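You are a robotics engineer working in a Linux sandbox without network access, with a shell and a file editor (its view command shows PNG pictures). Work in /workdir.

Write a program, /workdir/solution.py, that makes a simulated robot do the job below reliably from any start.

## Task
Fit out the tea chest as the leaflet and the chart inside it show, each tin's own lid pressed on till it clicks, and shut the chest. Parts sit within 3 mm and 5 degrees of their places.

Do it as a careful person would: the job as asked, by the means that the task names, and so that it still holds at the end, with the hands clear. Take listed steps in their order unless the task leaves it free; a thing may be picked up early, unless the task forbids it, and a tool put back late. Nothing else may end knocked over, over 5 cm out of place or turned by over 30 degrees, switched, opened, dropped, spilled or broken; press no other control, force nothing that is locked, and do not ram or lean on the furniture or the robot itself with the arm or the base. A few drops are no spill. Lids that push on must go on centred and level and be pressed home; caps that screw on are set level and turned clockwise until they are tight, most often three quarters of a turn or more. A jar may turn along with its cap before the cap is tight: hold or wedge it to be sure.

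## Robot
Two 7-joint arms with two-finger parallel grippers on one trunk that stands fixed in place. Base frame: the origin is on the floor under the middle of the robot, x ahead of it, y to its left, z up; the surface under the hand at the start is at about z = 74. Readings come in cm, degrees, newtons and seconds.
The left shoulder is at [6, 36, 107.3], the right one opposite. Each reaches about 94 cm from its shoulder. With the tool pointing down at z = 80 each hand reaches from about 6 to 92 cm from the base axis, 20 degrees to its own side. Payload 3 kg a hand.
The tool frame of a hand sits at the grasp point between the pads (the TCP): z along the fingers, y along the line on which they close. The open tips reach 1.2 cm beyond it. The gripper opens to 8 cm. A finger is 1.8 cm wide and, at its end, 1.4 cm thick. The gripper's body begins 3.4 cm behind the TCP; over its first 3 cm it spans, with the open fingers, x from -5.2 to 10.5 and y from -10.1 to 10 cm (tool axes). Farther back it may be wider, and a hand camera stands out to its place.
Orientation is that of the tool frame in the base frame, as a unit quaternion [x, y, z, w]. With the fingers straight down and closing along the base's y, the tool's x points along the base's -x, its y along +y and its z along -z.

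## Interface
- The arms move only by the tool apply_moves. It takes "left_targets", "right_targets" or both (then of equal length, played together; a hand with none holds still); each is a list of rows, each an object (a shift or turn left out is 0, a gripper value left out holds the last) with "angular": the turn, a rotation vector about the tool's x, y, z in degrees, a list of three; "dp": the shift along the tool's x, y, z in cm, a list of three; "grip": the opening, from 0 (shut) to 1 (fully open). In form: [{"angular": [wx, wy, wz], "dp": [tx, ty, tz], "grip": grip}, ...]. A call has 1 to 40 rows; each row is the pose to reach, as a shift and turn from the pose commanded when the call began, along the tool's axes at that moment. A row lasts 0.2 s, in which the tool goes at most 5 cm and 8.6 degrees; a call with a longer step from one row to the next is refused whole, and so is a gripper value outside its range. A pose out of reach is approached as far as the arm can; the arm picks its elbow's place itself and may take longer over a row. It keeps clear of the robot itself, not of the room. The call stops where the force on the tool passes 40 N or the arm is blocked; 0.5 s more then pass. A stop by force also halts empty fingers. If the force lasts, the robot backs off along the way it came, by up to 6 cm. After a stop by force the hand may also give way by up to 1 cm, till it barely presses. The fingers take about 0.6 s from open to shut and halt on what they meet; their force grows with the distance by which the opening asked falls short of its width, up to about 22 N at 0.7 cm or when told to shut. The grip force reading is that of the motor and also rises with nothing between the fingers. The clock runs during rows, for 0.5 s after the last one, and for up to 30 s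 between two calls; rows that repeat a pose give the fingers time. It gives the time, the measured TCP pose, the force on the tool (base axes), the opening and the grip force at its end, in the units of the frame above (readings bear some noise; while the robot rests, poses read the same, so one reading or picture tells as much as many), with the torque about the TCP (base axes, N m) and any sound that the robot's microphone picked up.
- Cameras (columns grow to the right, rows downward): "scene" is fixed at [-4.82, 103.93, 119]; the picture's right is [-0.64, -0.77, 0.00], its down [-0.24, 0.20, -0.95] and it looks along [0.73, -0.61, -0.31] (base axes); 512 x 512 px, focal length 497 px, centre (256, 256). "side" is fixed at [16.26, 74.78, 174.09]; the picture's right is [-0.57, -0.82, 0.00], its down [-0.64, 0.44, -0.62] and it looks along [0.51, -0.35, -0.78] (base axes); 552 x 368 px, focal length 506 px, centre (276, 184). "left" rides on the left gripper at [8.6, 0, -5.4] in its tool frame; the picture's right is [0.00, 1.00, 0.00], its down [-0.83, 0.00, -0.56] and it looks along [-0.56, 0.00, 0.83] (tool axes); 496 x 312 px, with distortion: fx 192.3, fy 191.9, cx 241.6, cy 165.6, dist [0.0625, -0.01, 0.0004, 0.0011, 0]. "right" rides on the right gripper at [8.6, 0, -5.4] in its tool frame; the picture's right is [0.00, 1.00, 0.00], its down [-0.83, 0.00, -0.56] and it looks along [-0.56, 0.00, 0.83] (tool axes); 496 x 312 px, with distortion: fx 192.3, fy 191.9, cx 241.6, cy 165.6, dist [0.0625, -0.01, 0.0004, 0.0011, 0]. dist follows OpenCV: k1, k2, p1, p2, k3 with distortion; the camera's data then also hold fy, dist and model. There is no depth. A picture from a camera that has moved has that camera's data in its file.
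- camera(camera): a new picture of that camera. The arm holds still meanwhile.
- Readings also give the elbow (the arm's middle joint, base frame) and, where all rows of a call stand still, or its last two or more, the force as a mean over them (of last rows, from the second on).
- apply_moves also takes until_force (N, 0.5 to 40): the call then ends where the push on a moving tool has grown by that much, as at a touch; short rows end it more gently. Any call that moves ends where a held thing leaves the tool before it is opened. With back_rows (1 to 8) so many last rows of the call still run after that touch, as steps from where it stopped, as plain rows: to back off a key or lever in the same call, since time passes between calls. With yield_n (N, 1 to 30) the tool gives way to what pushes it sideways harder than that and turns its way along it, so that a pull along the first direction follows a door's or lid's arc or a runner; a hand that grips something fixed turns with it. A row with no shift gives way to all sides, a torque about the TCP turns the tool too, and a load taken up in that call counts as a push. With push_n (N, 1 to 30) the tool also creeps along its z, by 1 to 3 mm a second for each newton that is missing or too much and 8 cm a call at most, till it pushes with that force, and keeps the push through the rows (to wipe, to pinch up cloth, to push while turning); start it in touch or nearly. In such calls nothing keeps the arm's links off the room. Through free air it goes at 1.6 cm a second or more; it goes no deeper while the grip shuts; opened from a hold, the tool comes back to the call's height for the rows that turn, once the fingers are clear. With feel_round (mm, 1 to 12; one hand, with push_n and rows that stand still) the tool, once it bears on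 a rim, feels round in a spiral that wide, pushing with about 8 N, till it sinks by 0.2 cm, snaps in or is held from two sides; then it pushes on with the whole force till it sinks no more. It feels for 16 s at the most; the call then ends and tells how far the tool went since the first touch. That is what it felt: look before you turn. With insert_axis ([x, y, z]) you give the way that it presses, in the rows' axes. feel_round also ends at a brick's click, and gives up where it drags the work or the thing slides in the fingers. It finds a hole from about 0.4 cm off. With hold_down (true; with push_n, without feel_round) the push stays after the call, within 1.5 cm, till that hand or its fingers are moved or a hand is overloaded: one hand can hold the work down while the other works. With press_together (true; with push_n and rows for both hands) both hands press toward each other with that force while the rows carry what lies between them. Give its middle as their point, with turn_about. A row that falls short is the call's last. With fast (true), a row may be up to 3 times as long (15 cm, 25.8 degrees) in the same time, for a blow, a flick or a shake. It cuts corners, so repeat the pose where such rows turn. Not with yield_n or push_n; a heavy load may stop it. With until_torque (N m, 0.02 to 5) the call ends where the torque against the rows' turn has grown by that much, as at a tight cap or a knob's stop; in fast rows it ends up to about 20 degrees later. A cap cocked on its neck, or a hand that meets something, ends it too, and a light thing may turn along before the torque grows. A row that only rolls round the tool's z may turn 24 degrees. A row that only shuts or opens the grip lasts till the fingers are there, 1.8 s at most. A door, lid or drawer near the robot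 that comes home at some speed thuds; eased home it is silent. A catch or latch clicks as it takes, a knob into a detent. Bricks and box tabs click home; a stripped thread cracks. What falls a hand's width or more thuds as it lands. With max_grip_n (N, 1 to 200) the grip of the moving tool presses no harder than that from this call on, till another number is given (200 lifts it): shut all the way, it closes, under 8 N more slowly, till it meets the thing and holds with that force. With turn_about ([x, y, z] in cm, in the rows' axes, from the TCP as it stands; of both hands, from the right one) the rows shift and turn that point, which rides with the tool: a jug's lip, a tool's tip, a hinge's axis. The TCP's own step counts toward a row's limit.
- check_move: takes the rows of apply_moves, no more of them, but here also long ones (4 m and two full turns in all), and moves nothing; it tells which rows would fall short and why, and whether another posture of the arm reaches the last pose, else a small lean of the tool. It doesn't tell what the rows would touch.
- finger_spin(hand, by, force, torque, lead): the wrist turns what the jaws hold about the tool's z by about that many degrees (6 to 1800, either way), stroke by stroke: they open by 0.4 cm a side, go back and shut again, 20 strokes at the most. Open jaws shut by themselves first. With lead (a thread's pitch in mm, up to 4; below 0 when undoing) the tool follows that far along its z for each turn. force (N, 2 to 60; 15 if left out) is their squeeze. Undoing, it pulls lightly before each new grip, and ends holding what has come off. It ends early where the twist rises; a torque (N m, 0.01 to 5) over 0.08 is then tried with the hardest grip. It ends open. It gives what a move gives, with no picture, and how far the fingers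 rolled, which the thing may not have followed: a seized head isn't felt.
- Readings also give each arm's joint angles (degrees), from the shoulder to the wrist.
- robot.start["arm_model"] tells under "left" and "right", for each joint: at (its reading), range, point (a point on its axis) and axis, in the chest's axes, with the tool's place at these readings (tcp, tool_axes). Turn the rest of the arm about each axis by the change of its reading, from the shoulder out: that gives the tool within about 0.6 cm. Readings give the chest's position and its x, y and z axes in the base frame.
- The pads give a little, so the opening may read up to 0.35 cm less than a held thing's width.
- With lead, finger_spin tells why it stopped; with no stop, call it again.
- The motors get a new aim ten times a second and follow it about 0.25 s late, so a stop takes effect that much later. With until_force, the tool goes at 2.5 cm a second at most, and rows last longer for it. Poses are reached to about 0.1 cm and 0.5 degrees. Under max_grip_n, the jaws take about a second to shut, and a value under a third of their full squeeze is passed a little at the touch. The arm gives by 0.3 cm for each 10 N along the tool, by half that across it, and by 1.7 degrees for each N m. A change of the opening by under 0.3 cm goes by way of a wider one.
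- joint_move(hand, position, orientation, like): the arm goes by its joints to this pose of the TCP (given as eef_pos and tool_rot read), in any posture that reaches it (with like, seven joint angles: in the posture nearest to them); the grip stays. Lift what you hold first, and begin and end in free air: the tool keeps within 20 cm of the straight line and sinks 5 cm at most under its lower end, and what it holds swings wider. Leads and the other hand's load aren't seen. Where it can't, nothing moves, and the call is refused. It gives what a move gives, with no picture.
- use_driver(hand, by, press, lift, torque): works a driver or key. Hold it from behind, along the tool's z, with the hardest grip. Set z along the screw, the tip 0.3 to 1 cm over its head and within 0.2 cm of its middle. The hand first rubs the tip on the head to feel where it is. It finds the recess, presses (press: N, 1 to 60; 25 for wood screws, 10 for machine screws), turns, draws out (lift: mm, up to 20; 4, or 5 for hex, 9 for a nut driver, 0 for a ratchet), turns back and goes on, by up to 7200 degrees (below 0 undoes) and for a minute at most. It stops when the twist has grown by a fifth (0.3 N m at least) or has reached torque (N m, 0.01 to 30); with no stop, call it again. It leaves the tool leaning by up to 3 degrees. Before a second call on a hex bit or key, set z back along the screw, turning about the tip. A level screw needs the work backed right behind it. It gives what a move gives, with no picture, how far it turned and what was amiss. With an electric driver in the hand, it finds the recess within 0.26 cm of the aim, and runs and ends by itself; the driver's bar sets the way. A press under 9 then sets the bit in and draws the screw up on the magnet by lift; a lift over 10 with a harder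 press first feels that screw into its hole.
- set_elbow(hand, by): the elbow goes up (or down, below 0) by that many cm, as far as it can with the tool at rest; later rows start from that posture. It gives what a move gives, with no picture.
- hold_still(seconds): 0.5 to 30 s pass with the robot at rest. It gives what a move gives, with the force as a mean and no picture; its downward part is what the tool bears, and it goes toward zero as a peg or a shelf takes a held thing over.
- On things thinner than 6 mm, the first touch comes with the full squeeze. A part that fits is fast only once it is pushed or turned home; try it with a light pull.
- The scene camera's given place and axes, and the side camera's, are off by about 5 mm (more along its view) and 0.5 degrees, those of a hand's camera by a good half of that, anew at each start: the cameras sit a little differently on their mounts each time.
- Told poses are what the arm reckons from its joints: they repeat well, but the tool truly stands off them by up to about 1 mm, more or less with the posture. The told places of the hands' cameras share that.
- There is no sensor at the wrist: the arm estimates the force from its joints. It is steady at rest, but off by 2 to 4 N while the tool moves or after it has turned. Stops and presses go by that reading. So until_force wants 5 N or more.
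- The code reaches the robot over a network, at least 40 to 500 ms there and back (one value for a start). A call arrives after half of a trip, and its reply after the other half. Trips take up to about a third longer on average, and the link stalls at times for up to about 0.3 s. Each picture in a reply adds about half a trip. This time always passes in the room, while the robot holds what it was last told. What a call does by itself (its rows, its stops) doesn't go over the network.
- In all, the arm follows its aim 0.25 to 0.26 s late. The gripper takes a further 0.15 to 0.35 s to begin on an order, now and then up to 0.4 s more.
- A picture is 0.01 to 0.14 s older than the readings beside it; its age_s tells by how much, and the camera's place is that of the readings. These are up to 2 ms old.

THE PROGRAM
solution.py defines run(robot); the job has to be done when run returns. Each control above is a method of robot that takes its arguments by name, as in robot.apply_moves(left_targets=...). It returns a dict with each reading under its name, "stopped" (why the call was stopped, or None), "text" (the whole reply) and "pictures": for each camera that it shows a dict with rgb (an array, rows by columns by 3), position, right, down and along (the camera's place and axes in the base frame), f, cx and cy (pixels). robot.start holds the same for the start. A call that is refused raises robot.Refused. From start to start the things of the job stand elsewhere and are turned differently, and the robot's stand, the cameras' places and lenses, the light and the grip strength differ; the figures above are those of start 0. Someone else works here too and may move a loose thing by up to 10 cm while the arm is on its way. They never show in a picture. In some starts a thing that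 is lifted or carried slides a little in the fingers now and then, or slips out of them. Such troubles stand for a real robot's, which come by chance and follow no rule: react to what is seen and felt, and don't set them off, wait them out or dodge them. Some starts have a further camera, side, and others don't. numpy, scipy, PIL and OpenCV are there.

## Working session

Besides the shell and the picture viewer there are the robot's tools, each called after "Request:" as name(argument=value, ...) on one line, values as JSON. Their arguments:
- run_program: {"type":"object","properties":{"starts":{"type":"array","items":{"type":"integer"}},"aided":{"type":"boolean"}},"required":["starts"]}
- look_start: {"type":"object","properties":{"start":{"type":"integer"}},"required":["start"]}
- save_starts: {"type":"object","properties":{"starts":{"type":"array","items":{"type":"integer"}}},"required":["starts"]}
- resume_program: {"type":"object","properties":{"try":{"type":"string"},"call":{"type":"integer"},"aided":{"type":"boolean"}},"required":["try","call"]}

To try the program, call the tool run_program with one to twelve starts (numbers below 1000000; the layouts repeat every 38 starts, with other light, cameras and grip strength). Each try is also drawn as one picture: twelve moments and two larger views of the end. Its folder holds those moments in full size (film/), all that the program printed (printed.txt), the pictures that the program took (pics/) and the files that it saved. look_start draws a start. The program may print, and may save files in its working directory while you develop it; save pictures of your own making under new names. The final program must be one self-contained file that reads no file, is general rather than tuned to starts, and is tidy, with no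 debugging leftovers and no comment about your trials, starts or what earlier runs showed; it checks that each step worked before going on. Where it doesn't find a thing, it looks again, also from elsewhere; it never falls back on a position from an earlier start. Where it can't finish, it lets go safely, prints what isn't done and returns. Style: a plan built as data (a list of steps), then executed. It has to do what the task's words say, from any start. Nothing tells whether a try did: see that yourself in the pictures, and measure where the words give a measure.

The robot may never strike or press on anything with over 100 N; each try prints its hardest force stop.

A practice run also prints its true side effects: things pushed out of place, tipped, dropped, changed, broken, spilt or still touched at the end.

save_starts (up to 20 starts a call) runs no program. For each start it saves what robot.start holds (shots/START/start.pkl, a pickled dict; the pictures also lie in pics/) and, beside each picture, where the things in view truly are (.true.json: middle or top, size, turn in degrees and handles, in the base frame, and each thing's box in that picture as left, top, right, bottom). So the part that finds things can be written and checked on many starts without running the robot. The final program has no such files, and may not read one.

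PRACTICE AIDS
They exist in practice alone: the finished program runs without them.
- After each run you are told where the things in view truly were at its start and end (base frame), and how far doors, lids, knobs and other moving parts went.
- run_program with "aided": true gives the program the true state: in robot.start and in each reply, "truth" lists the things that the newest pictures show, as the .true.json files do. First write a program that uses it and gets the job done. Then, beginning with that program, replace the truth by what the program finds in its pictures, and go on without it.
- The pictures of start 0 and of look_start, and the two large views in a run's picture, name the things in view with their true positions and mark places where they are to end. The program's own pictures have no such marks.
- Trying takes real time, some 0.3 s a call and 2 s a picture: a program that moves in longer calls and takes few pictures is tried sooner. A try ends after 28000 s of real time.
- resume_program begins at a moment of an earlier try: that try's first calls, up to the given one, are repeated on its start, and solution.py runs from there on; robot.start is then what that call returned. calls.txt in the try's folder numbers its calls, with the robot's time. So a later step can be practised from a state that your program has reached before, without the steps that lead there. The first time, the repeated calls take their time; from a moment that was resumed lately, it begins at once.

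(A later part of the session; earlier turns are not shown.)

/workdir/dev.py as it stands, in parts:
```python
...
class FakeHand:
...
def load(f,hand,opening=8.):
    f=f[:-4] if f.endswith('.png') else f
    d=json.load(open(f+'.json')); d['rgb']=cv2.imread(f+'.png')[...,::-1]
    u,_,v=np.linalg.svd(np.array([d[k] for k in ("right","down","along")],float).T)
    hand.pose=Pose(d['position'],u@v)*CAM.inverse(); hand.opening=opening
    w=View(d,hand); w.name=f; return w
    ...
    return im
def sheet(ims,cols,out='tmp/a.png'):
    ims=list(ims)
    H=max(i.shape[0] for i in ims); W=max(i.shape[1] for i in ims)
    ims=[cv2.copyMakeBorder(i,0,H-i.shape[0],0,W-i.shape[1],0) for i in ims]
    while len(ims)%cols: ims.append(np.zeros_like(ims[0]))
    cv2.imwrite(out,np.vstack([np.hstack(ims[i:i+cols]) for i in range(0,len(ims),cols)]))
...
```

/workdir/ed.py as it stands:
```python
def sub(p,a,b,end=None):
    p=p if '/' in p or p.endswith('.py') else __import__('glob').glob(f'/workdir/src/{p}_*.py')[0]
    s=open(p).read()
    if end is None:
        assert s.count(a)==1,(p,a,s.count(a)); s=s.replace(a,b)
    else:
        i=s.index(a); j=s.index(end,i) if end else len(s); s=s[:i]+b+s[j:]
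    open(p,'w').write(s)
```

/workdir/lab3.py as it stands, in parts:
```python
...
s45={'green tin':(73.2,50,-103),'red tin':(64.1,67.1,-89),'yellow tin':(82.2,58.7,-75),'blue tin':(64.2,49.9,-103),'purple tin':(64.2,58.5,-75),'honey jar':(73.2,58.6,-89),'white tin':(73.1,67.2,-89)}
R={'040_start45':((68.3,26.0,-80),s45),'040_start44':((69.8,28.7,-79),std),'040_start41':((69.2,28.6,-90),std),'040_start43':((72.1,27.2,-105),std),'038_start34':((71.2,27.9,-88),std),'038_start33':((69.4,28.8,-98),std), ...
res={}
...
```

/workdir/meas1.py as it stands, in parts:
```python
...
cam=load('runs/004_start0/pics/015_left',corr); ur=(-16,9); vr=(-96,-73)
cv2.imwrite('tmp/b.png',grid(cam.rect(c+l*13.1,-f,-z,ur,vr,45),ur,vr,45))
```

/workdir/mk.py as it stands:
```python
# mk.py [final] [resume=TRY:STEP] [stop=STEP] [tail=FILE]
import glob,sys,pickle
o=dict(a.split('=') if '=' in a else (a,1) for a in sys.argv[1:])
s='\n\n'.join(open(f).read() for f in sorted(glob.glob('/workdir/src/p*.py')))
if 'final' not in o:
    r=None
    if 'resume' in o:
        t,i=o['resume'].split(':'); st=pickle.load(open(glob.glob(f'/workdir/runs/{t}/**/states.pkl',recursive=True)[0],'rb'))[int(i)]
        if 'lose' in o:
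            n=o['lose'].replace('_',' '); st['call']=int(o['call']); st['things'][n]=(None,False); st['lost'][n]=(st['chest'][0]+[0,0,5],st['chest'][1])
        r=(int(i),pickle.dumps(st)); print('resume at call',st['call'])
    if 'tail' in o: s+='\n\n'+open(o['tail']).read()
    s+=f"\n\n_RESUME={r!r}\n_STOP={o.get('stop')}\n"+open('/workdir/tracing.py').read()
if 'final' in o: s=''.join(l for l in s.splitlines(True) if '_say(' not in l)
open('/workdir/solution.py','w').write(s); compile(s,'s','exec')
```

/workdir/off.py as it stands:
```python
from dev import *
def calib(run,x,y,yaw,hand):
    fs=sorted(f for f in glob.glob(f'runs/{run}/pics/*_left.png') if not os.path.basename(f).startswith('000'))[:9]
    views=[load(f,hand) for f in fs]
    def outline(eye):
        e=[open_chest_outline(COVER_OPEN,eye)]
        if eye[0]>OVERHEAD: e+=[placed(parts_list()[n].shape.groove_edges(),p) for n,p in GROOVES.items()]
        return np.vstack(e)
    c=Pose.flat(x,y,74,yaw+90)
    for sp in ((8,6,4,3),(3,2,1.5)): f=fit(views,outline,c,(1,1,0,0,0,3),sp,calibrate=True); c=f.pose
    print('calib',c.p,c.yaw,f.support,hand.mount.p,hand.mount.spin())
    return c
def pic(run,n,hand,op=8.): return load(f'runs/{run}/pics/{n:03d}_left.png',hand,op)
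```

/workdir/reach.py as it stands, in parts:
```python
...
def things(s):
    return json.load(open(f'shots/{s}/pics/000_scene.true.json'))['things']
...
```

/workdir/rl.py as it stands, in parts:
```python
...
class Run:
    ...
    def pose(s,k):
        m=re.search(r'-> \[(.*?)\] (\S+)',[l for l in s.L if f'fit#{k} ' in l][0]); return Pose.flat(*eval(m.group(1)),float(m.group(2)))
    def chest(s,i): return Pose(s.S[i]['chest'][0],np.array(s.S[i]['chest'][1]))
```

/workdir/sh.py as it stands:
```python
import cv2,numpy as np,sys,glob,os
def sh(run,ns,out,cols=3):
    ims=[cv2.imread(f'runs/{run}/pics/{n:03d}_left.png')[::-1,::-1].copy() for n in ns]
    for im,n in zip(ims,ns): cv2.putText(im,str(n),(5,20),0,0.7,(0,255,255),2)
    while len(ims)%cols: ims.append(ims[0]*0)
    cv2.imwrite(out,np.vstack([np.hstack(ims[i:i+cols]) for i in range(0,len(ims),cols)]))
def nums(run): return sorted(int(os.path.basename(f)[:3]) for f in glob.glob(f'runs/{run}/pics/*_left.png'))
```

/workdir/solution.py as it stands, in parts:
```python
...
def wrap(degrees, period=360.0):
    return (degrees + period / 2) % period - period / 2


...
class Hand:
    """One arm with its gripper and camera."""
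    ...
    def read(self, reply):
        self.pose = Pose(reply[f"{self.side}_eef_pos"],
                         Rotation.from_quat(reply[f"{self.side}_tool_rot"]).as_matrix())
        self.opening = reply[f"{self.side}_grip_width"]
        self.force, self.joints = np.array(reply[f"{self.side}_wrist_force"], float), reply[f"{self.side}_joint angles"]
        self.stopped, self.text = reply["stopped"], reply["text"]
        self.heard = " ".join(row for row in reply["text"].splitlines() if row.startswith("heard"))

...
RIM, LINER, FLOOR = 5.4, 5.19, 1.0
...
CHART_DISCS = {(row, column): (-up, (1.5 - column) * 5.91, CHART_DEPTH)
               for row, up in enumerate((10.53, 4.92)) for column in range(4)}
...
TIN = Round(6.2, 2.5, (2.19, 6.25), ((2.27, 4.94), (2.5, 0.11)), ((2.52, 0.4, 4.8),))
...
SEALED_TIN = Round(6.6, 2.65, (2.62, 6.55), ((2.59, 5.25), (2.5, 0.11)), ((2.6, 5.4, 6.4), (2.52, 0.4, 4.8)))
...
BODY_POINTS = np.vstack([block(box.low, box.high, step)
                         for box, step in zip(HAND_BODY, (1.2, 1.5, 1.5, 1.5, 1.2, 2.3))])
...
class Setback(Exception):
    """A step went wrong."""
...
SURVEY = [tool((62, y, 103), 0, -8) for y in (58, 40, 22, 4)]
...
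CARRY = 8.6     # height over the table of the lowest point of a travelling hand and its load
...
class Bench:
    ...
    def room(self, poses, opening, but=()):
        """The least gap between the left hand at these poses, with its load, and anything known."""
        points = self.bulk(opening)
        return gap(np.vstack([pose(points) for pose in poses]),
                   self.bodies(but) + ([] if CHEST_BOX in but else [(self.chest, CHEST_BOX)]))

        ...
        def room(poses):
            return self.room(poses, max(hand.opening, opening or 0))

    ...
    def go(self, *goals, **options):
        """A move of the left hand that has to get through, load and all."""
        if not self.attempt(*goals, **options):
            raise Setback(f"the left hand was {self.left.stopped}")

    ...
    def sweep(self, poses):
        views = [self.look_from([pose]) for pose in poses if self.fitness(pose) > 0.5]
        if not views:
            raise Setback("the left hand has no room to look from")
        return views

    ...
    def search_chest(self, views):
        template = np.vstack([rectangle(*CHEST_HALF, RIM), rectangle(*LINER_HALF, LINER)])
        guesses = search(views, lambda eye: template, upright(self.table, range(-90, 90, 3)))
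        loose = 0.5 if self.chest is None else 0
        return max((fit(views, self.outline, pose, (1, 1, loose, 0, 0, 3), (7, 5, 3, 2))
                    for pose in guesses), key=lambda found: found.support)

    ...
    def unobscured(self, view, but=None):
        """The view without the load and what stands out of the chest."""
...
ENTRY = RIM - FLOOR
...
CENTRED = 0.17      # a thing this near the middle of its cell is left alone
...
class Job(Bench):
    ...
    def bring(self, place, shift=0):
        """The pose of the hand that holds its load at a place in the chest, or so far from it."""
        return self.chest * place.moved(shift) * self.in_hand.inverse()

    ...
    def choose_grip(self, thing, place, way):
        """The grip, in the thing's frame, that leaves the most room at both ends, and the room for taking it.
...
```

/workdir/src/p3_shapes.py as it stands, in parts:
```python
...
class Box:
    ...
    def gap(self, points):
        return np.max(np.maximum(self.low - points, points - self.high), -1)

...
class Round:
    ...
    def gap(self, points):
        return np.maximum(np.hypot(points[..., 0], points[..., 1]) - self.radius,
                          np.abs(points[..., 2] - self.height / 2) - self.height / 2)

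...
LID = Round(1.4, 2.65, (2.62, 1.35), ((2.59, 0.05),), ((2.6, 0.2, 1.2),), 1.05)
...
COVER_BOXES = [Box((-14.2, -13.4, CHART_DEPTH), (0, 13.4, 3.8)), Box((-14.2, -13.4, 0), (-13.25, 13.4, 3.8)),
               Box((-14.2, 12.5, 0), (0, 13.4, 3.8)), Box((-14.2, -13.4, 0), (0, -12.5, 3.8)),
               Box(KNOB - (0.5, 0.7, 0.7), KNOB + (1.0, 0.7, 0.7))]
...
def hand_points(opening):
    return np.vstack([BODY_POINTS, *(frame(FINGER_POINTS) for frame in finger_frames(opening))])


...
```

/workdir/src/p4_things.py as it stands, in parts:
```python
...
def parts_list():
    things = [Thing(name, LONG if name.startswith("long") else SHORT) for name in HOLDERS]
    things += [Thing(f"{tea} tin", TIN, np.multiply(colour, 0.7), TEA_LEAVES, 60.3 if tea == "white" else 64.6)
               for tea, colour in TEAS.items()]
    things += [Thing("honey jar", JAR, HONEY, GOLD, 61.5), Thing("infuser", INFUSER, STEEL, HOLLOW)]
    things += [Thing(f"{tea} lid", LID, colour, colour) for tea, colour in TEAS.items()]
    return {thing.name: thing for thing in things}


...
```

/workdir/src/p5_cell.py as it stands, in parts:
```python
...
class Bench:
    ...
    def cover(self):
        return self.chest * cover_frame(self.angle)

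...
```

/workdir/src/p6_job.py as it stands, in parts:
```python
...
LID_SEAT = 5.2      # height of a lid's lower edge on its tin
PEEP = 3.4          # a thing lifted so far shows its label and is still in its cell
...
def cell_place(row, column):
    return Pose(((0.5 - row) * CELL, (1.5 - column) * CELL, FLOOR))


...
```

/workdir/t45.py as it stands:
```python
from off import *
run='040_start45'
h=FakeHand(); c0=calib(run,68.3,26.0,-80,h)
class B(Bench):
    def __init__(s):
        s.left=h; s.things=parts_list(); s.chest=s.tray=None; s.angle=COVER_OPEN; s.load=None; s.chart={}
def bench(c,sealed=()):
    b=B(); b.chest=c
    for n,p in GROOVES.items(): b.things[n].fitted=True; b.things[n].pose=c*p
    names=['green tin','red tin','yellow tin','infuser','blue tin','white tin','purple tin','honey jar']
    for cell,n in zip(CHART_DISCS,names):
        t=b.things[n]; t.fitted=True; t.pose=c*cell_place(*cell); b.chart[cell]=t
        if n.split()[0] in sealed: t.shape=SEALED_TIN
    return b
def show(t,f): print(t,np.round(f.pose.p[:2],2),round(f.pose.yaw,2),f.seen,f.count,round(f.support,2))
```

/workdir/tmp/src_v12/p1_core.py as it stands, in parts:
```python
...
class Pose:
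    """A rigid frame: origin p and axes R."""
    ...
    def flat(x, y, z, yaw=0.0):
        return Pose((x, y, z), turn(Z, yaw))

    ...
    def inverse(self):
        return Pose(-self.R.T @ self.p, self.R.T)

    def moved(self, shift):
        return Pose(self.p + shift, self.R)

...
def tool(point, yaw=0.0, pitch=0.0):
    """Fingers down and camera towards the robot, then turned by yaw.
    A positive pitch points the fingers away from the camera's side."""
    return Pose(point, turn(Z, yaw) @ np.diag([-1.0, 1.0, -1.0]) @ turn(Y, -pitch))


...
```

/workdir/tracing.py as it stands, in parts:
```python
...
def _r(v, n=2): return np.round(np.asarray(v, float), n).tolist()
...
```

```bash
cd /workdir && sed -i 's/else 64.6)/else 65.0)/; s/HONEY, GOLD, 61.5)/HONEY, GOLD, 60.0)/' src/p4_things.py && python - <<'E'
from t45 import *
c=Pose.flat(68.11,26.05,74,9.96); b=bench(c,('green','red'))
cov=[(b.cover,x) for x in COVER_BOXES]
P=hand_points(6)
def parts(t):
    o=[]
    for i,x in enumerate(COVER_BOXES):
        g=x.gap(b.cover.inverse()(t(P))); o.append((round(float(g.min()),2),np.round(P[g.argmin()],1).tolist()))
    return o
for n,dz,dx in ((416,4.5,2),(429,3.4,0),(437,4.5,2),(468,4.5,2)):
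    t=pic(run,n,h).tool
    for k in (0,3.4,4.5): print(n,k,[p for p in parts(t.moved(c.R[:,0]*dx-Z*(dz-k))) if p[0]<1.2])
for col,seal in ((1,('green',)),(2,('green','red'))):
  b=bench(c,seal); tin=b.chart[0,col]; home=cell_place(0,col).moved(Z*LID_SEAT); way=[(-2.5, 0, 6), Z * 1.6, Z * 0, Z * PEEP]
  for side in (-1,1):
    for pitch in (8,12,16,20):
        row=[]
        for yaw in range(30,56,5):
            g=tool(Z*(LID.height+0.25),side*yaw,pitch); pts=np.vstack([(c*home.moved(s)*g)(P) for s in way])
            row.append('%5.2f/%5.2f'%(gap(pts,cov),gap(pts,[(t.pose,t.shape) for t in b.things.values() if t.pose is not None and t is not tin])))
        print(col,side,pitch,' '.join(row))
E
python - <<'E'
from t45 import *
for run,a in (('040_start43',(72.1,27.2,-105)),('040_start44',(69.8,28.7,-79)),('040_start42',(69.7,28.3,-105))):
    hh=FakeHand(); c=calib(run,*a,hh)
    for f in sorted(glob.glob(f'runs/{run}/pics/*_left.png'))[40:]:
        d=json.load(open(f[:-4]+'.json'))
        if not 85<d['position'][2]<96: continue
        v=load(f,hh,5.3); q=c.inverse()(v.tool.p)
        if 0<q[0]<4 and abs(q[1]+3.1)<1: print(f[-12:-9],np.round(q,2),round(v.tool.heading-c.yaw,1),round(v.tool.tilt,1))
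E
```

```text
calib [68.25297291 26.05189902 74.        ] 10.046464735476446 0.8309120258272801 [0.24244414 0.15176563 0.01670396] [-0.21608389  0.21744648  0.0400666 ]
416 0 [(0.88, [-1.7, 10.1, -3.4]), (0.93, [-1.7, 10.1, -10.0]), (0.17, [1.7, 10.1, -3.4])]
416 3.4 [(0.33, [-1.7, 10.1, -6.7]), (0.76, [0.6, 10.1, -4.5])]
416 4.5 [(0.12, [-1.7, 10.1, -5.6]), (0.87, [0.6, 10.1, -3.4])]
429 0 [(0.95, [-1.7, 10.1, -3.4]), (0.45, [-1.7, 10.1, -10.0])]
429 3.4 [(0.21, [-1.7, 10.1, -6.7])]
429 4.5 [(0.17, [-1.7, 10.1, -5.6])]
437 0 [(0.35, [-1.7, 10.1, -3.4]), (0.03, [-1.7, 10.1, -10.0])]
437 3.4 [(1.15, [-1.7, 10.1, -3.4]), (-0.19, [-1.7, 10.1, -6.7])]
437 4.5 [(-0.23, [-1.7, 10.1, -5.6])]
468 0 [(-0.11, [-1.7, 10.1, -3.4]), (0.14, [-1.7, 10.1, -10.0])]
468 3.4 [(0.69, [-1.7, 10.1, -3.4]), (-0.05, [-1.7, 10.1, -6.7]), (1.19, [-2.5, 8.0, -7.4])]
468 4.5 [(0.95, [-1.7, 10.1, -3.4]), (-0.08, [-1.7, 10.1, -5.6]), (1.03, [-2.5, 8.0, -6.0])]
1 -1 8  0.62/-0.24  0.53/ 0.09  0.20/ 0.45 -0.26/ 0.76 -0.39/ 0.61 -0.44/ 0.33
1 -1 12  0.58/-0.30  0.53/ 0.02  0.32/ 0.38  0.10/ 0.73 -0.30/ 0.62 -0.49/ 0.38
1 -1 16  0.63/-0.26  0.68/-0.04  0.52/ 0.31  0.18/ 0.69 -0.11/ 0.64 -0.40/ 0.40
1 -1 20  0.68/-0.17  0.61/-0.10  0.57/ 0.25  0.31/ 0.63  0.14/ 0.66 -0.24/ 0.34
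1 1 8  1.24/-0.39  0.59/-0.06  0.20/ 0.30 -0.26/ 0.68 -0.39/ 0.61 -0.44/ 0.33
1 1 12  1.58/-0.45  0.98/-0.13  0.32/ 0.23  0.10/ 0.60 -0.30/ 0.62 -0.49/ 0.38
1 1 16  1.65/-0.51  1.37/-0.19  0.68/ 0.16  0.18/ 0.54 -0.11/ 0.64 -0.40/ 0.40
1 1 20  1.94/-0.57  1.56/-0.25  1.03/ 0.10  0.36/ 0.48  0.14/ 0.66 -0.24/ 0.34
2 -1 8  1.24/-0.24  0.59/ 0.09  0.20/ 0.45 -0.26/ 0.76 -0.39/ 0.61 -0.44/ 0.33
2 -1 12  1.58/-0.30  0.98/ 0.02  0.32/ 0.38  0.10/ 0.73 -0.30/ 0.62 -0.49/ 0.38
2 -1 16  1.65/-0.36  1.37/-0.04  0.68/ 0.31  0.18/ 0.69 -0.11/ 0.64 -0.40/ 0.40
2 -1 20  1.94/-0.42  1.56/-0.10  1.03/ 0.25  0.36/ 0.63  0.14/ 0.66 -0.24/ 0.34
2 1 8  0.62/-0.39  0.53/-0.06  0.20/ 0.30 -0.26/ 0.68 -0.39/ 0.61 -0.44/ 0.33
2 1 12  0.58/-0.45  0.53/-0.13  0.32/ 0.23  0.10/ 0.60 -0.30/ 0.62 -0.49/ 0.38
2 1 16  0.63/-0.51  0.68/-0.19  0.52/ 0.16  0.18/ 0.54 -0.11/ 0.64 -0.40/ 0.40
2 1 20  0.68/-0.57  0.61/-0.25  0.57/ 0.10  0.31/ 0.48  0.14/ 0.66 -0.24/ 0.34
calib [68.25297291 26.05189902 74.        ] 10.046464735476446 0.8309120258272801 [0.24244414 0.15176563 0.01670396] [-0.21608389  0.21744648  0.0400666 ]
calib [72.17837274 27.16257869 74.        ] -15.29299057265193 0.8222029488291414 [ 0.01781235 -0.36534665  0.49106276] [-0.02096868  0.37882287 -0.07060541]
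243 [ 0.97 -3.06 11.44] -40.0 168.0
441 [ 0.34 -3.17 13.94] -39.8 167.7
459 [ 0.78 -3.19 13.66] -40.1 166.5
500 [ 0.67 -3.18 13.8 ] -39.9 167.6
546 [ 0.71 -3.09 13.98] -39.8 168.2
552 [ 2.99 -3.13 11.13] -40.6 167.8
559 [ 1.07 -3.06 12.47] -52.6 168.5
calib [69.76247943 28.88130274 74.        ] 11.547689588471137 0.772765246449457 [-0.18679971 -0.20388728  0.3005014 ] [-0.11096449  0.21073047 -0.03105537]
236 [ 0.09 -3.2  14.51] -39.7 163.9
243 [ 0.91 -3.03 11.44] -40.3 164.0
394 [ 0.38 -3.07 13.87] -39.7 164.0
401 [ 2.93 -2.97 11.15] -40.2 164.5
408 [ 0.92 -3.01 12.24] -40.4 164.8
calib [69.80717355 28.30480217 74.        ] -15.461302338170396 0.8322314049586776 [-0.17971421 -0.00269753 -0.15450332] [-0.14608203  0.05225551 -0.23034484]
228 [ 0.04 -2.94 14.62] -39.9 167.6
236 [ 1.05 -3.09 11.53] -39.9 168.0
400 [ 0.48 -3.04 13.82] -39.7 163.8
407 [ 3.05 -3.13 11.38] -39.3 164.7
413 [ 1.11 -3.03 12.4 ] -39.3 164.9
```

```bash
cd /workdir && python - <<'E'
from ed import sub
sub('p5','''    def bulk(self, opening):''','''    def cover_room(self, poses):
        """The least gap between the left hand at these poses and the cover."""
        return gap(np.vstack([pose(BODY_POINTS) for pose in poses]), [(self.cover, box) for box in COVER_BOXES])

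    def bulk(self, opening):''')
sub('p5','''        views = [self.unobscured(view) for view in self.sweep(SURVEY)]
''','''        whole = self.sweep(SURVEY)
        views = [self.unobscured(view) for view in whole]
''')
sub('p5','''max(found, self.search_chest(views), key''','''max(found, self.search_chest(whole), key''')
sub('p6','''            return room([self.chest * place.moved(shift) * grip for shift in way], 0.7)
''','''            poses = [self.chest * place.moved(shift) * grip for shift in way]
            return min(room(poses, 0.7), self.cover_room(poses) - 0.25)
''')
sub('p6','''    def set_down(self, place):
        """Lowers the load to the floor of its cell and lets go."""
        hand, thing = self.left, self.load
''','''    def eased(self, place):
        """The place, turned as little as keeps the hand that sets a thing down there off the cover."""
        return max((place * Pose.flat(0, 0, 0, yaw) for yaw in sorted(range(-15, 16), key=abs)),
                   key=lambda turned: min(self.cover_room([self.bring(turned, Z * z) for z in (0, 2, PEEP)]), 0.05))

    def set_down(self, place):
        """Lowers the load to the floor of its cell and lets go."""
        hand, thing, place = self.left, self.load, self.eased(place)
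''')
sub('p6','''self.left.pose.moved(Z * 0.3), self.bring(place, Z * PEEP), step''','''self.left.pose.moved(Z * 0.3), self.bring(self.eased(place), Z * PEEP), step''')
sub('p6','''        """Looks where a thing stands in its cell, and shifts it till it is in the middle."""''','''        """Looks where a thing stands in its cell, and shifts it till it is in the middle and faces the front."""''')
sub('p6','''[self.bring(place, (-2, 0, 4.5))]''','''[self.bring(self.eased(place), (-2, 0, 4.5))]''')
sub('p6','''            _say("   off", thing.name, _r(off))
            if np.linalg.norm(off) < CENTRED or not shifts_left:
                break
            grip = thing.pose * self.in_hand.inverse()
''','''            turned = wrap(thing.pose.yaw - self.chest.yaw) if thing.label else 0
            _say("   off", thing.name, _r(off), turned)
            if np.linalg.norm(off) < CENTRED and abs(turned) < SQUARE or not shifts_left:
                break
            grip = thing.pose * Pose.flat(0, 0, 0, np.clip(turned, -6, 6)) * self.in_hand.inverse()
''')
sub('p6','''        if np.linalg.norm(off) > 0.3:
            raise Setback(f"the {thing.name} is not in the middle of its cell")''','''        if np.linalg.norm(off) > 0.3 or abs(turned) > 4.5:
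            raise Setback(f"the {thing.name} does not stand true in its cell")''')
sub('p6','''        self.go(self.bring(place, way[1]), step=1.2)
        self.set_down(place)''','''        self.go(self.bring(self.eased(place), way[1]), step=1.2)
        self.set_down(place)''')
sub('p6','''LABEL_NOISE = 1.0 ''','''SQUARE = 2.5        # the same for its turn
LABEL_NOISE = 1.0 ''')
E
python mk.py final && awk 'length>120' solution.py; python - <<'E'
from t45 import *
import time
class H(FakeHand):
    shoulder=np.array([6,36,107.3]); spare_reach=Hand.spare_reach; roll=Hand.roll
class J(Job):
    def __init__(s): pass
_say=lambda *a: None
import dev; dev._say=_say; dev._r=lambda *a:a
for c in (Pose.flat(68.11,26.05,74,9.96),Pose.flat(74.6,27.8,74,14),Pose.flat(72.1,27.2,74,-15)):
  for lids in (0,1):
    out=[]
    for k,cell in enumerate(CHART_DISCS):
        b=bench(c); j=J(); j.__dict__.update(b.__dict__); j.left=H(); items=list(j.chart.values()); t=items[k]; place=cell_place(*cell)
        if lids:
            if t.shape is not TIN: continue
            for o in items[:k]:
                if o.shape is TIN: o.shape=SEALED_TIN
            lid=j.things['red lid']; lid.pose=Pose.flat(65,0,74.9); home=place.moved(Z*LID_SEAT)
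            g,_=j.choose_grip(lid,home,[(-2.5, 0, 6), Z * 1.6, Z * 0, Z * PEEP]); j.in_hand=(Pose(Z*LID_SEAT)*g).inverse()
        else:
            for o in items[k+1:]: o.pose=None; o.fitted=False
            t.pose=Pose.flat(70,58,74.9,0); t.fitted=False
            g,_=j.choose_grip(t,place,[(-3, 0, CARRY - FLOOR), Z * (ENTRY + 0.6), Z * 2, Z * 0]); j.in_hand=g.inverse()
        t0=time.time(); e=j.eased(place).yaw; dt=time.time()-t0
        r=j.cover_room([j.bring(place,Z*z) for z in (0,2,PEEP)]); ih=j.in_hand; es=[]
        for y in (-8,8): j.in_hand=ih*Pose.flat(0,0,0,y); es.append(round(j.eased(place).yaw))
        out.append(f'{cell}:{g.heading:.0f}/{180-g.tilt:.0f} r{r:.2f} e{e:.0f}{es}')
    print(lids,' '.join(out),round(dt,2))
E
```

```text
calib [68.25297291 26.05189902 74.        ] 10.046464735476446 0.8309120258272801 [0.24244414 0.15176563 0.01670396] [-0.21608389  0.21744648  0.0400666 ]
0 (0, 0):30/8 r1.22 e0[0, 0] (0, 1):40/16 r0.94 e0[-2, 0] (0, 2):-40/16 r0.94 e0[0, 2] (0, 3):-40/16 r0.95 e0[0, 2] (1, 0):-30/8 r5.14 e0[0, 0] (1, 1):-45/8 r3.29 e0[0, 0] (1, 2):-45/8 r4.46 e0[0, 0] (1, 3):-45/8 r4.46 e0[0, 0] 0.04
1 (0, 0):40/16 r0.68 e0[0, 0] (0, 1):-40/16 r0.52 e0[0, 0] (0, 2):-40/16 r0.68 e0[0, 0] (1, 0):-45/12 r3.70 e0[0, 0] (1, 1):45/12 r4.59 e0[0, 0] (1, 2):-45/12 r4.59 e0[0, 0] 0.03
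0 (0, 0):30/8 r1.22 e0[0, 0] (0, 1):40/16 r0.94 e0[-2, 0] (0, 2):-40/16 r0.94 e0[0, 2] (0, 3):-40/16 r0.95 e0[0, 2] (1, 0):-30/8 r5.14 e0[0, 0] (1, 1):-45/8 r3.29 e0[0, 0] (1, 2):-45/8 r4.46 e0[0, 0] (1, 3):-45/8 r4.46 e0[0, 0] 0.04
1 (0, 0):40/16 r0.68 e0[0, 0] (0, 1):-40/16 r0.52 e0[0, 0] (0, 2):-40/16 r0.68 e0[0, 0] (1, 0):40/12 r5.07 e0[0, 0] (1, 1):45/12 r4.59 e0[0, 0] (1, 2):45/12 r3.70 e0[0, 0] 0.04
0 (0, 0):30/8 r1.22 e0[0, 0] (0, 1):40/16 r0.94 e0[-2, 0] (0, 2):-40/16 r0.94 e0[0, 2] (0, 3):-40/16 r0.95 e0[0, 2] (1, 0):-30/8 r5.14 e0[0, 0] (1, 1):-45/8 r3.29 e0[0, 0] (1, 2):-45/8 r4.46 e0[0, 0] (1, 3):-45/8 r4.46 e0[0, 0] 0.04
1 (0, 0):40/16 r0.68 e0[0, 0] (0, 1):-40/16 r0.52 e0[0, 0] (0, 2):-40/16 r0.68 e0[0, 0] (1, 0):-45/12 r3.70 e0[0, 0] (1, 1):45/12 r4.59 e0[0, 0] (1, 2):-45/12 r4.59 e0[0, 0] 0.04
```

```bash
cd /workdir && sed -i 's/for z in (0, 2, PEEP)\]), 0.05))/for z in (0, 2, PEEP)]), 0.15))/' src/p6_job.py && python mk.py final && grep -c "PEEP)\]), 0.15" solution.py; awk 'length>120' solution.py; cp -r src tmp/src_v13; python - <<'E'
import ast,re
s=open('/workdir/solution.py').read(); t=ast.parse(s)
names=[n.name for n in ast.walk(t) if isinstance(n,(ast.FunctionDef,ast.ClassDef))]+[x.id for n in t.body if isinstance(n,ast.Assign) for tg in n.targets for x in ast.walk(tg) if isinstance(x,ast.Name)]
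print([n for n in set(names) if len(re.findall(r'\b'+n+r'\b',s))<2 and not n.startswith('__')])
E
```

```text
1
['run']
```

Request:
run_program(starts=[46,47,48,49,50])

```text
start 46: the program ran to its end; ended at 855 s after 446 calls; force stops 0; side effects: none; picture: runs/041_start46/film.png
truly, at the start (base frame, cm): tea chest middle [68.1, 28.2, 76.7], turned -92.0 degrees; long divider middle [87.2, -2.1, 76.9], turned -83.0 degrees; short divider middle [81.3, 4.7, 76.9], turned -83.0 degrees; short divider middle [83.2, -10.2, 76.9], turned -83.0 degrees; short divider middle [77.3, -3.4, 76.9], turned -83.0 degrees; green tea tin middle [73.0, 49.4, 78.0], turned -104.0 degrees; red tea tin middle [64.0, 66.6, 78.0], turned -90.0 degrees; yellow tea tin middle [82.0, 58.0, 78.0], turned -76.0 degrees; blue tea tin middle [64.0, 49.4, 78.0], turned -104.0 degrees; white tea tin middle [73.0, 66.6, 78.0], turned -90.0 degrees; purple tea tin middle [64.0, 58.0, 78.0], turned -76.0 degrees; tea infuser middle [82.0, 66.6, 78.2], turned 180.0 degrees; small honey jar middle [73.0, 58.0, 78.1], turned -90.0 degrees; green tin lid middle [70.7, -4.2, 75.6], turned -173.0 degrees; red tin lid middle [63.3, -14.5, 75.6], turned -173.0 degrees; yellow tin lid middle [61.0, 3.8, 75.6], turned -173.0 degrees
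truly, at the end (base frame, cm): tea chest middle [60.9, 29.9, 76.7], turned -95.0 degrees; long divider middle [61.0, 30.0, 77.0], turned -94.0 degrees; short divider middle [61.5, 36.1, 77.0], turned -4.0 degrees; short divider middle [61.0, 29.9, 77.0], turned -4.0 degrees; short divider middle [60.5, 23.8, 77.0], turned -4.0 degrees; green tea tin middle [64.8, 38.9, 78.1], turned -93.0 degrees; red tea tin middle [64.3, 32.8, 78.1], turned -95.0 degrees; yellow tea tin middle [63.9, 26.7, 78.1], turned -95.0 degrees; blue tea tin middle [58.6, 39.5, 78.1], turned -93.0 degrees; white tea tin middle [58.2, 33.3, 78.1], turned -95.0 degrees; purple tea tin middle [57.7, 27.1, 78.1], turned -95.0 degrees; tea infuser middle [63.3, 20.5, 78.3], turned 145.0 degrees; small honey jar middle [57.2, 20.9, 78.2], turned -95.0 degrees; green tin lid middle [64.8, 38.9, 80.9], turned -128.0 degrees; red tin lid middle [64.3, 32.8, 80.9], turned 152.0 degrees; yellow tin lid middle [63.9, 26.7, 80.9], turned 152.0 degrees
Trying to find the chest and the parts, and read the chart: the chest is not where it was.
The tea chest is fitted out and shut.

start 47: the program ran to its end; ended at 727 s after 426 calls; force stops 0; side effects: none; picture: runs/041_start47/film.png
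truly, at the start (base frame, cm): tea chest middle [73.5, 30.0, 76.7], turned -79.0 degrees; long divider middle [87.8, -3.8, 76.9], turned -91.0 degrees; short divider middle [82.8, 3.7, 76.9], turned -91.0 degrees; short divider middle [82.7, -11.3, 76.9], turned -91.0 degrees; short divider middle [77.8, -3.7, 76.9], turned -91.0 degrees; green tea tin middle [72.6, 50.7, 78.0], turned -106.0 degrees; red tea tin middle [64.1, 68.2, 78.0], turned -92.0 degrees; yellow tea tin middle [81.9, 59.1, 78.0], turned -78.0 degrees; blue tea tin middle [63.6, 51.0, 78.0], turned -106.0 degrees; white tea tin middle [73.1, 67.9, 78.0], turned -92.0 degrees; purple tea tin middle [63.9, 59.6, 78.0], turned -78.0 degrees; tea infuser middle [82.1, 67.7, 78.2], turned 178.0 degrees; small honey jar middle [72.9, 59.3, 78.1], turned -92.0 degrees; green tin lid middle [71.1, -3.6, 75.6], turned 179.0 degrees; red tin lid middle [62.4, -12.7, 75.6], turned 179.0 degrees; yellow tin lid middle [62.6, 5.6, 75.6], turned 179.0 degrees
truly, at the end (base frame, cm): tea chest middle [73.7, 29.9, 76.7], turned -79.0 degrees; long divider middle [73.7, 29.9, 77.0], turned -79.0 degrees; short divider middle [72.6, 36.0, 77.0], turned 11.0 degrees; short divider middle [73.7, 29.9, 77.0], turned 11.0 degrees; short divider middle [74.8, 23.9, 77.0], turned 11.0 degrees; green tea tin middle [75.0, 39.7, 78.1], turned -78.0 degrees; red tea tin middle [76.3, 33.5, 78.1], turned -79.0 degrees; yellow tea tin middle [77.3, 27.5, 78.1], turned -79.0 degrees; blue tea tin middle [69.0, 38.5, 78.1], turned -79.0 degrees; white tea tin middle [70.1, 32.4, 78.1], turned -80.0 degrees; purple tea tin middle [71.2, 26.3, 78.1], turned -79.0 degrees; tea infuser middle [78.3, 21.3, 78.3], turned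 159.0 degrees; small honey jar middle [72.4, 20.1, 78.2], turned -79.0 degrees; green tin lid middle [75.0, 39.7, 80.9], turned -125.0 degrees; red tin lid middle [76.3, 33.5, 80.9], turned 160.0 degrees; yellow tin lid middle [77.3, 27.5, 80.9], turned 159.0 degrees
The tea chest is fitted out and shut.

start 48: the program ran to its end; ended at 893 s after 448 calls; force stops 0; side effects: none; picture: runs/041_start48/film.png
truly, at the start (base frame, cm): tea chest middle [75.8, 28.3, 76.7], turned -85.0 degrees; long divider middle [87.1, -4.4, 76.9], turned -86.0 degrees; short divider middle [81.6, 2.7, 76.9], turned -86.0 degrees; short divider middle [82.6, -12.2, 76.9], turned -86.0 degrees; short divider middle [77.1, -5.1, 76.9], turned -86.0 degrees; green tea tin middle [74.4, 50.9, 78.0], turned -98.0 degrees; red tea tin middle [63.6, 67.1, 78.0], turned -84.0 degrees; yellow tea tin middle [82.4, 60.4, 78.0], turned -70.0 degrees; blue tea tin middle [65.4, 50.0, 78.0], turned -98.0 degrees; white tea tin middle [72.5, 68.0, 78.0], turned -84.0 degrees; purple tea tin middle [64.5, 58.5, 78.0], turned -70.0 degrees; tea infuser middle [81.5, 69.0, 78.2], turned -174.0 degrees; small honey jar middle [73.4, 59.5, 78.1], turned -84.0 degrees; green tin lid middle [70.4, -5.6, 75.6], turned -176.0 degrees; red tin lid middle [62.5, -15.4, 75.6], turned -176.0 degrees; yellow tin lid middle [61.2, 3.0, 75.6], turned -176.0 degrees
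truly, at the end (base frame, cm): tea chest middle [75.8, 28.4, 76.7], turned -86.0 degrees; long divider middle [75.8, 28.4, 77.0], turned -86.0 degrees; short divider middle [75.4, 34.6, 77.0], turned 4.0 degrees; short divider middle [75.9, 28.3, 77.0], turned 5.0 degrees; short divider middle [76.3, 22.2, 77.0], turned 5.0 degrees; green tea tin middle [78.3, 37.8, 78.1], turned -85.0 degrees; red tea tin middle [78.8, 31.8, 78.1], turned -86.0 degrees; yellow tea tin middle [79.2, 25.6, 78.1], turned -86.0 degrees; blue tea tin middle [72.1, 37.4, 78.1], turned -85.0 degrees; white tea tin middle [72.6, 31.2, 78.1], turned -86.0 degrees; purple tea tin middle [73.1, 25.0, 78.1], turned -86.0 degrees; tea infuser middle [79.6, 19.3, 78.3], turned 161.0 degrees; small honey jar middle [73.5, 18.7, 78.2], turned -86.0 degrees; green tin lid middle [78.3, 37.8, 80.9], turned -123.0 degrees; red tin lid middle [78.8, 31.8, 80.9], turned 157.0 degrees; yellow tin lid middle [79.2, 25.6, 80.9], turned 158.0 degrees
The tea chest is fitted out and shut.

start 49: the program ran to its end; ended at 747 s after 454 calls; force stops 0; side effects: none; picture: runs/041_start49/film.png
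truly, at the start (base frame, cm): tea chest middle [74.1, 29.6, 76.7], turned -92.0 degrees; long divider middle [87.6, -6.0, 76.9], turned -99.0 degrees; short divider middle [83.7, 2.2, 76.9], turned -99.0 degrees; short divider middle [81.5, -12.7, 76.9], turned -99.0 degrees; short divider middle [77.7, -4.5, 76.9], turned -99.0 degrees; green tea tin middle [72.8, 50.7, 78.0], turned -105.0 degrees; red tea tin middle [64.0, 68.0, 78.0], turned -91.0 degrees; yellow tea tin middle [81.9, 59.2, 78.0], turned -77.0 degrees; blue tea tin middle [63.8, 50.8, 78.0], turned -105.0 degrees; white tea tin middle [73.0, 67.9, 78.0], turned -91.0 degrees; purple tea tin middle [63.9, 59.4, 78.0], turned -77.0 degrees; tea infuser middle [82.0, 67.8, 78.2], turned 179.0 degrees; small honey jar middle [72.9, 59.3, 78.1], turned -91.0 degrees; green tin lid middle [71.1, -3.5, 75.6], turned 171.0 degrees; red tin lid middle [61.2, -11.3, 75.6], turned 171.0 degrees; yellow tin lid middle [63.9, 6.9, 75.6], turned 171.0 degrees
truly, at the end (base frame, cm): tea chest middle [74.3, 29.6, 76.7], turned -92.0 degrees; long divider middle [74.3, 29.6, 77.0], turned -92.0 degrees; short divider middle [74.2, 23.4, 77.0], turned -2.0 degrees; green tea tin middle [77.7, 38.8, 78.1], turned -91.0 degrees; red tea tin middle [77.7, 32.7, 78.1], turned -91.0 degrees; yellow tea tin middle [77.4, 26.4, 78.1], turned -92.0 degrees; blue tea tin middle [71.5, 38.9, 78.1], turned -91.0 degrees; white tea tin middle [71.4, 32.8, 78.1], turned -92.0 degrees; purple tea tin middle [71.3, 26.7, 78.1], turned -92.0 degrees; tea infuser middle [77.1, 20.2, 78.3], turned 148.0 degrees; small honey jar middle [71.0, 20.3, 78.2], turned -92.0 degrees; green tin lid middle [77.7, 38.8, 80.9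], turned -140.0 degrees; red tin lid middle [77.7, 32.7, 80.9], turned 139.0 degrees; yellow tin lid middle [77.4, 26.4, 80.9], turned 140.0 degrees; blue tin lid middle [71.5, 38.9, 80.9], turned -140.0 degrees; white tin lid middle [71.4, 32.8, 80.9], turned 135.0 degrees
Trying to fill cell 4 of the front row: the honey jar is not where it was.
The tea chest is fitted out and shut.

start 50: the program ran to its end; ended at 833 s after 450 calls; force stops 0; side effects: none; picture: runs/041_start50/film.png
truly, at the start (base frame, cm): tea chest middle [74.3, 27.5, 76.7], turned -89.0 degrees; long divider middle [87.9, -4.6, 76.9], turned -93.0 degrees; short divider middle [83.3, 3.2, 76.9], turned -93.0 degrees; short divider middle [82.5, -11.8, 76.9], turned -93.0 degrees; short divider middle [77.9, -4.0, 76.9], turned -93.0 degrees; green tea tin middle [73.0, 49.4, 78.0], turned -104.0 degrees; red tea tin middle [64.0, 66.6, 78.0], turned -90.0 degrees; yellow tea tin middle [82.0, 58.0, 78.0], turned -76.0 degrees; blue tea tin middle [64.0, 49.4, 78.0], turned -104.0 degrees; white tea tin middle [73.0, 66.6, 78.0], turned -90.0 degrees; purple tea tin middle [64.0, 58.0, 78.0], turned -76.0 degrees; tea infuser middle [82.0, 66.6, 78.2], turned 180.0 degrees; small honey jar middle [73.0, 58.0, 78.1], turned -90.0 degrees; green tin lid middle [71.2, -3.6, 75.6], turned 177.0 degrees; red tin lid middle [62.1, -12.3, 75.6], turned 177.0 degrees; yellow tin lid middle [63.2, 6.1, 75.6], turned 177.0 degrees
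truly, at the end (base frame, cm): tea chest middle [74.1, 27.5, 76.7], turned -89.0 degrees; long divider middle [74.1, 27.5, 77.0], turned -89.0 degrees; short divider middle [74.1, 33.7, 77.0], turned 1.0 degrees; short divider middle [74.1, 27.5, 77.0], turned 1.0 degrees; short divider middle [74.3, 21.3, 77.0], turned 1.0 degrees; green tea tin middle [77.1, 36.8, 78.1], turned -88.0 degrees; red tea tin middle [77.3, 30.7, 78.1], turned -89.0 degrees; yellow tea tin middle [77.4, 24.5, 78.1], turned -89.0 degrees; blue tea tin middle [70.9, 36.7, 78.1], turned -88.0 degrees; white tea tin middle [71.1, 30.5, 78.1], turned -89.0 degrees; purple tea tin middle [71.2, 24.4, 78.1], turned -90.0 degrees; tea infuser middle [77.4, 18.3, 78.3], turned 126.0 degrees; small honey jar middle [71.3, 18.1, 78.2], turned -89.0 degrees; green tin lid middle [77.1, 36.8, 80.9], turned -136.0 degrees; red tin lid middle [77.3, 30.7, 80.9], turned -132.0 degrees; yellow tin lid middle [77.4, 24.5, 80.9], turned 149.0 degrees
The tea chest is fitted out and shut.
```

```bash
cd /workdir && python - <<'E'
from sh import *
n=nums('041_start46'); sh('041_start46',n[1:13],'tmp/a.png',4)
ims=[]
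for r in ['040_start41','040_start42','040_start43','040_start44','041_start46','041_start47','041_start48','041_start49','041_start50']:
    n=nums(r); row=[]
    # the last look into the open chest, and the last look at the shut one
    for k in (n[-3] if r!='040_start41' else n[-14],n[-1]):
        im=cv2.imread(f'runs/{r}/pics/{k:03d}_left.png')[::-1,::-1].copy(); im=cv2.resize(im,None,fx=.75,fy=.75); cv2.putText(im,r[4:],(5,20),0,0.6,(0,255,255),2); ims.append(im)
while len(ims)%4: ims.append(ims[0]*0)
cv2.imwrite('tmp/b.png',np.vstack([np.hstack(ims[i:i+4]) for i in range(0,len(ims),4)]))
E
```

```text
(no output)
```

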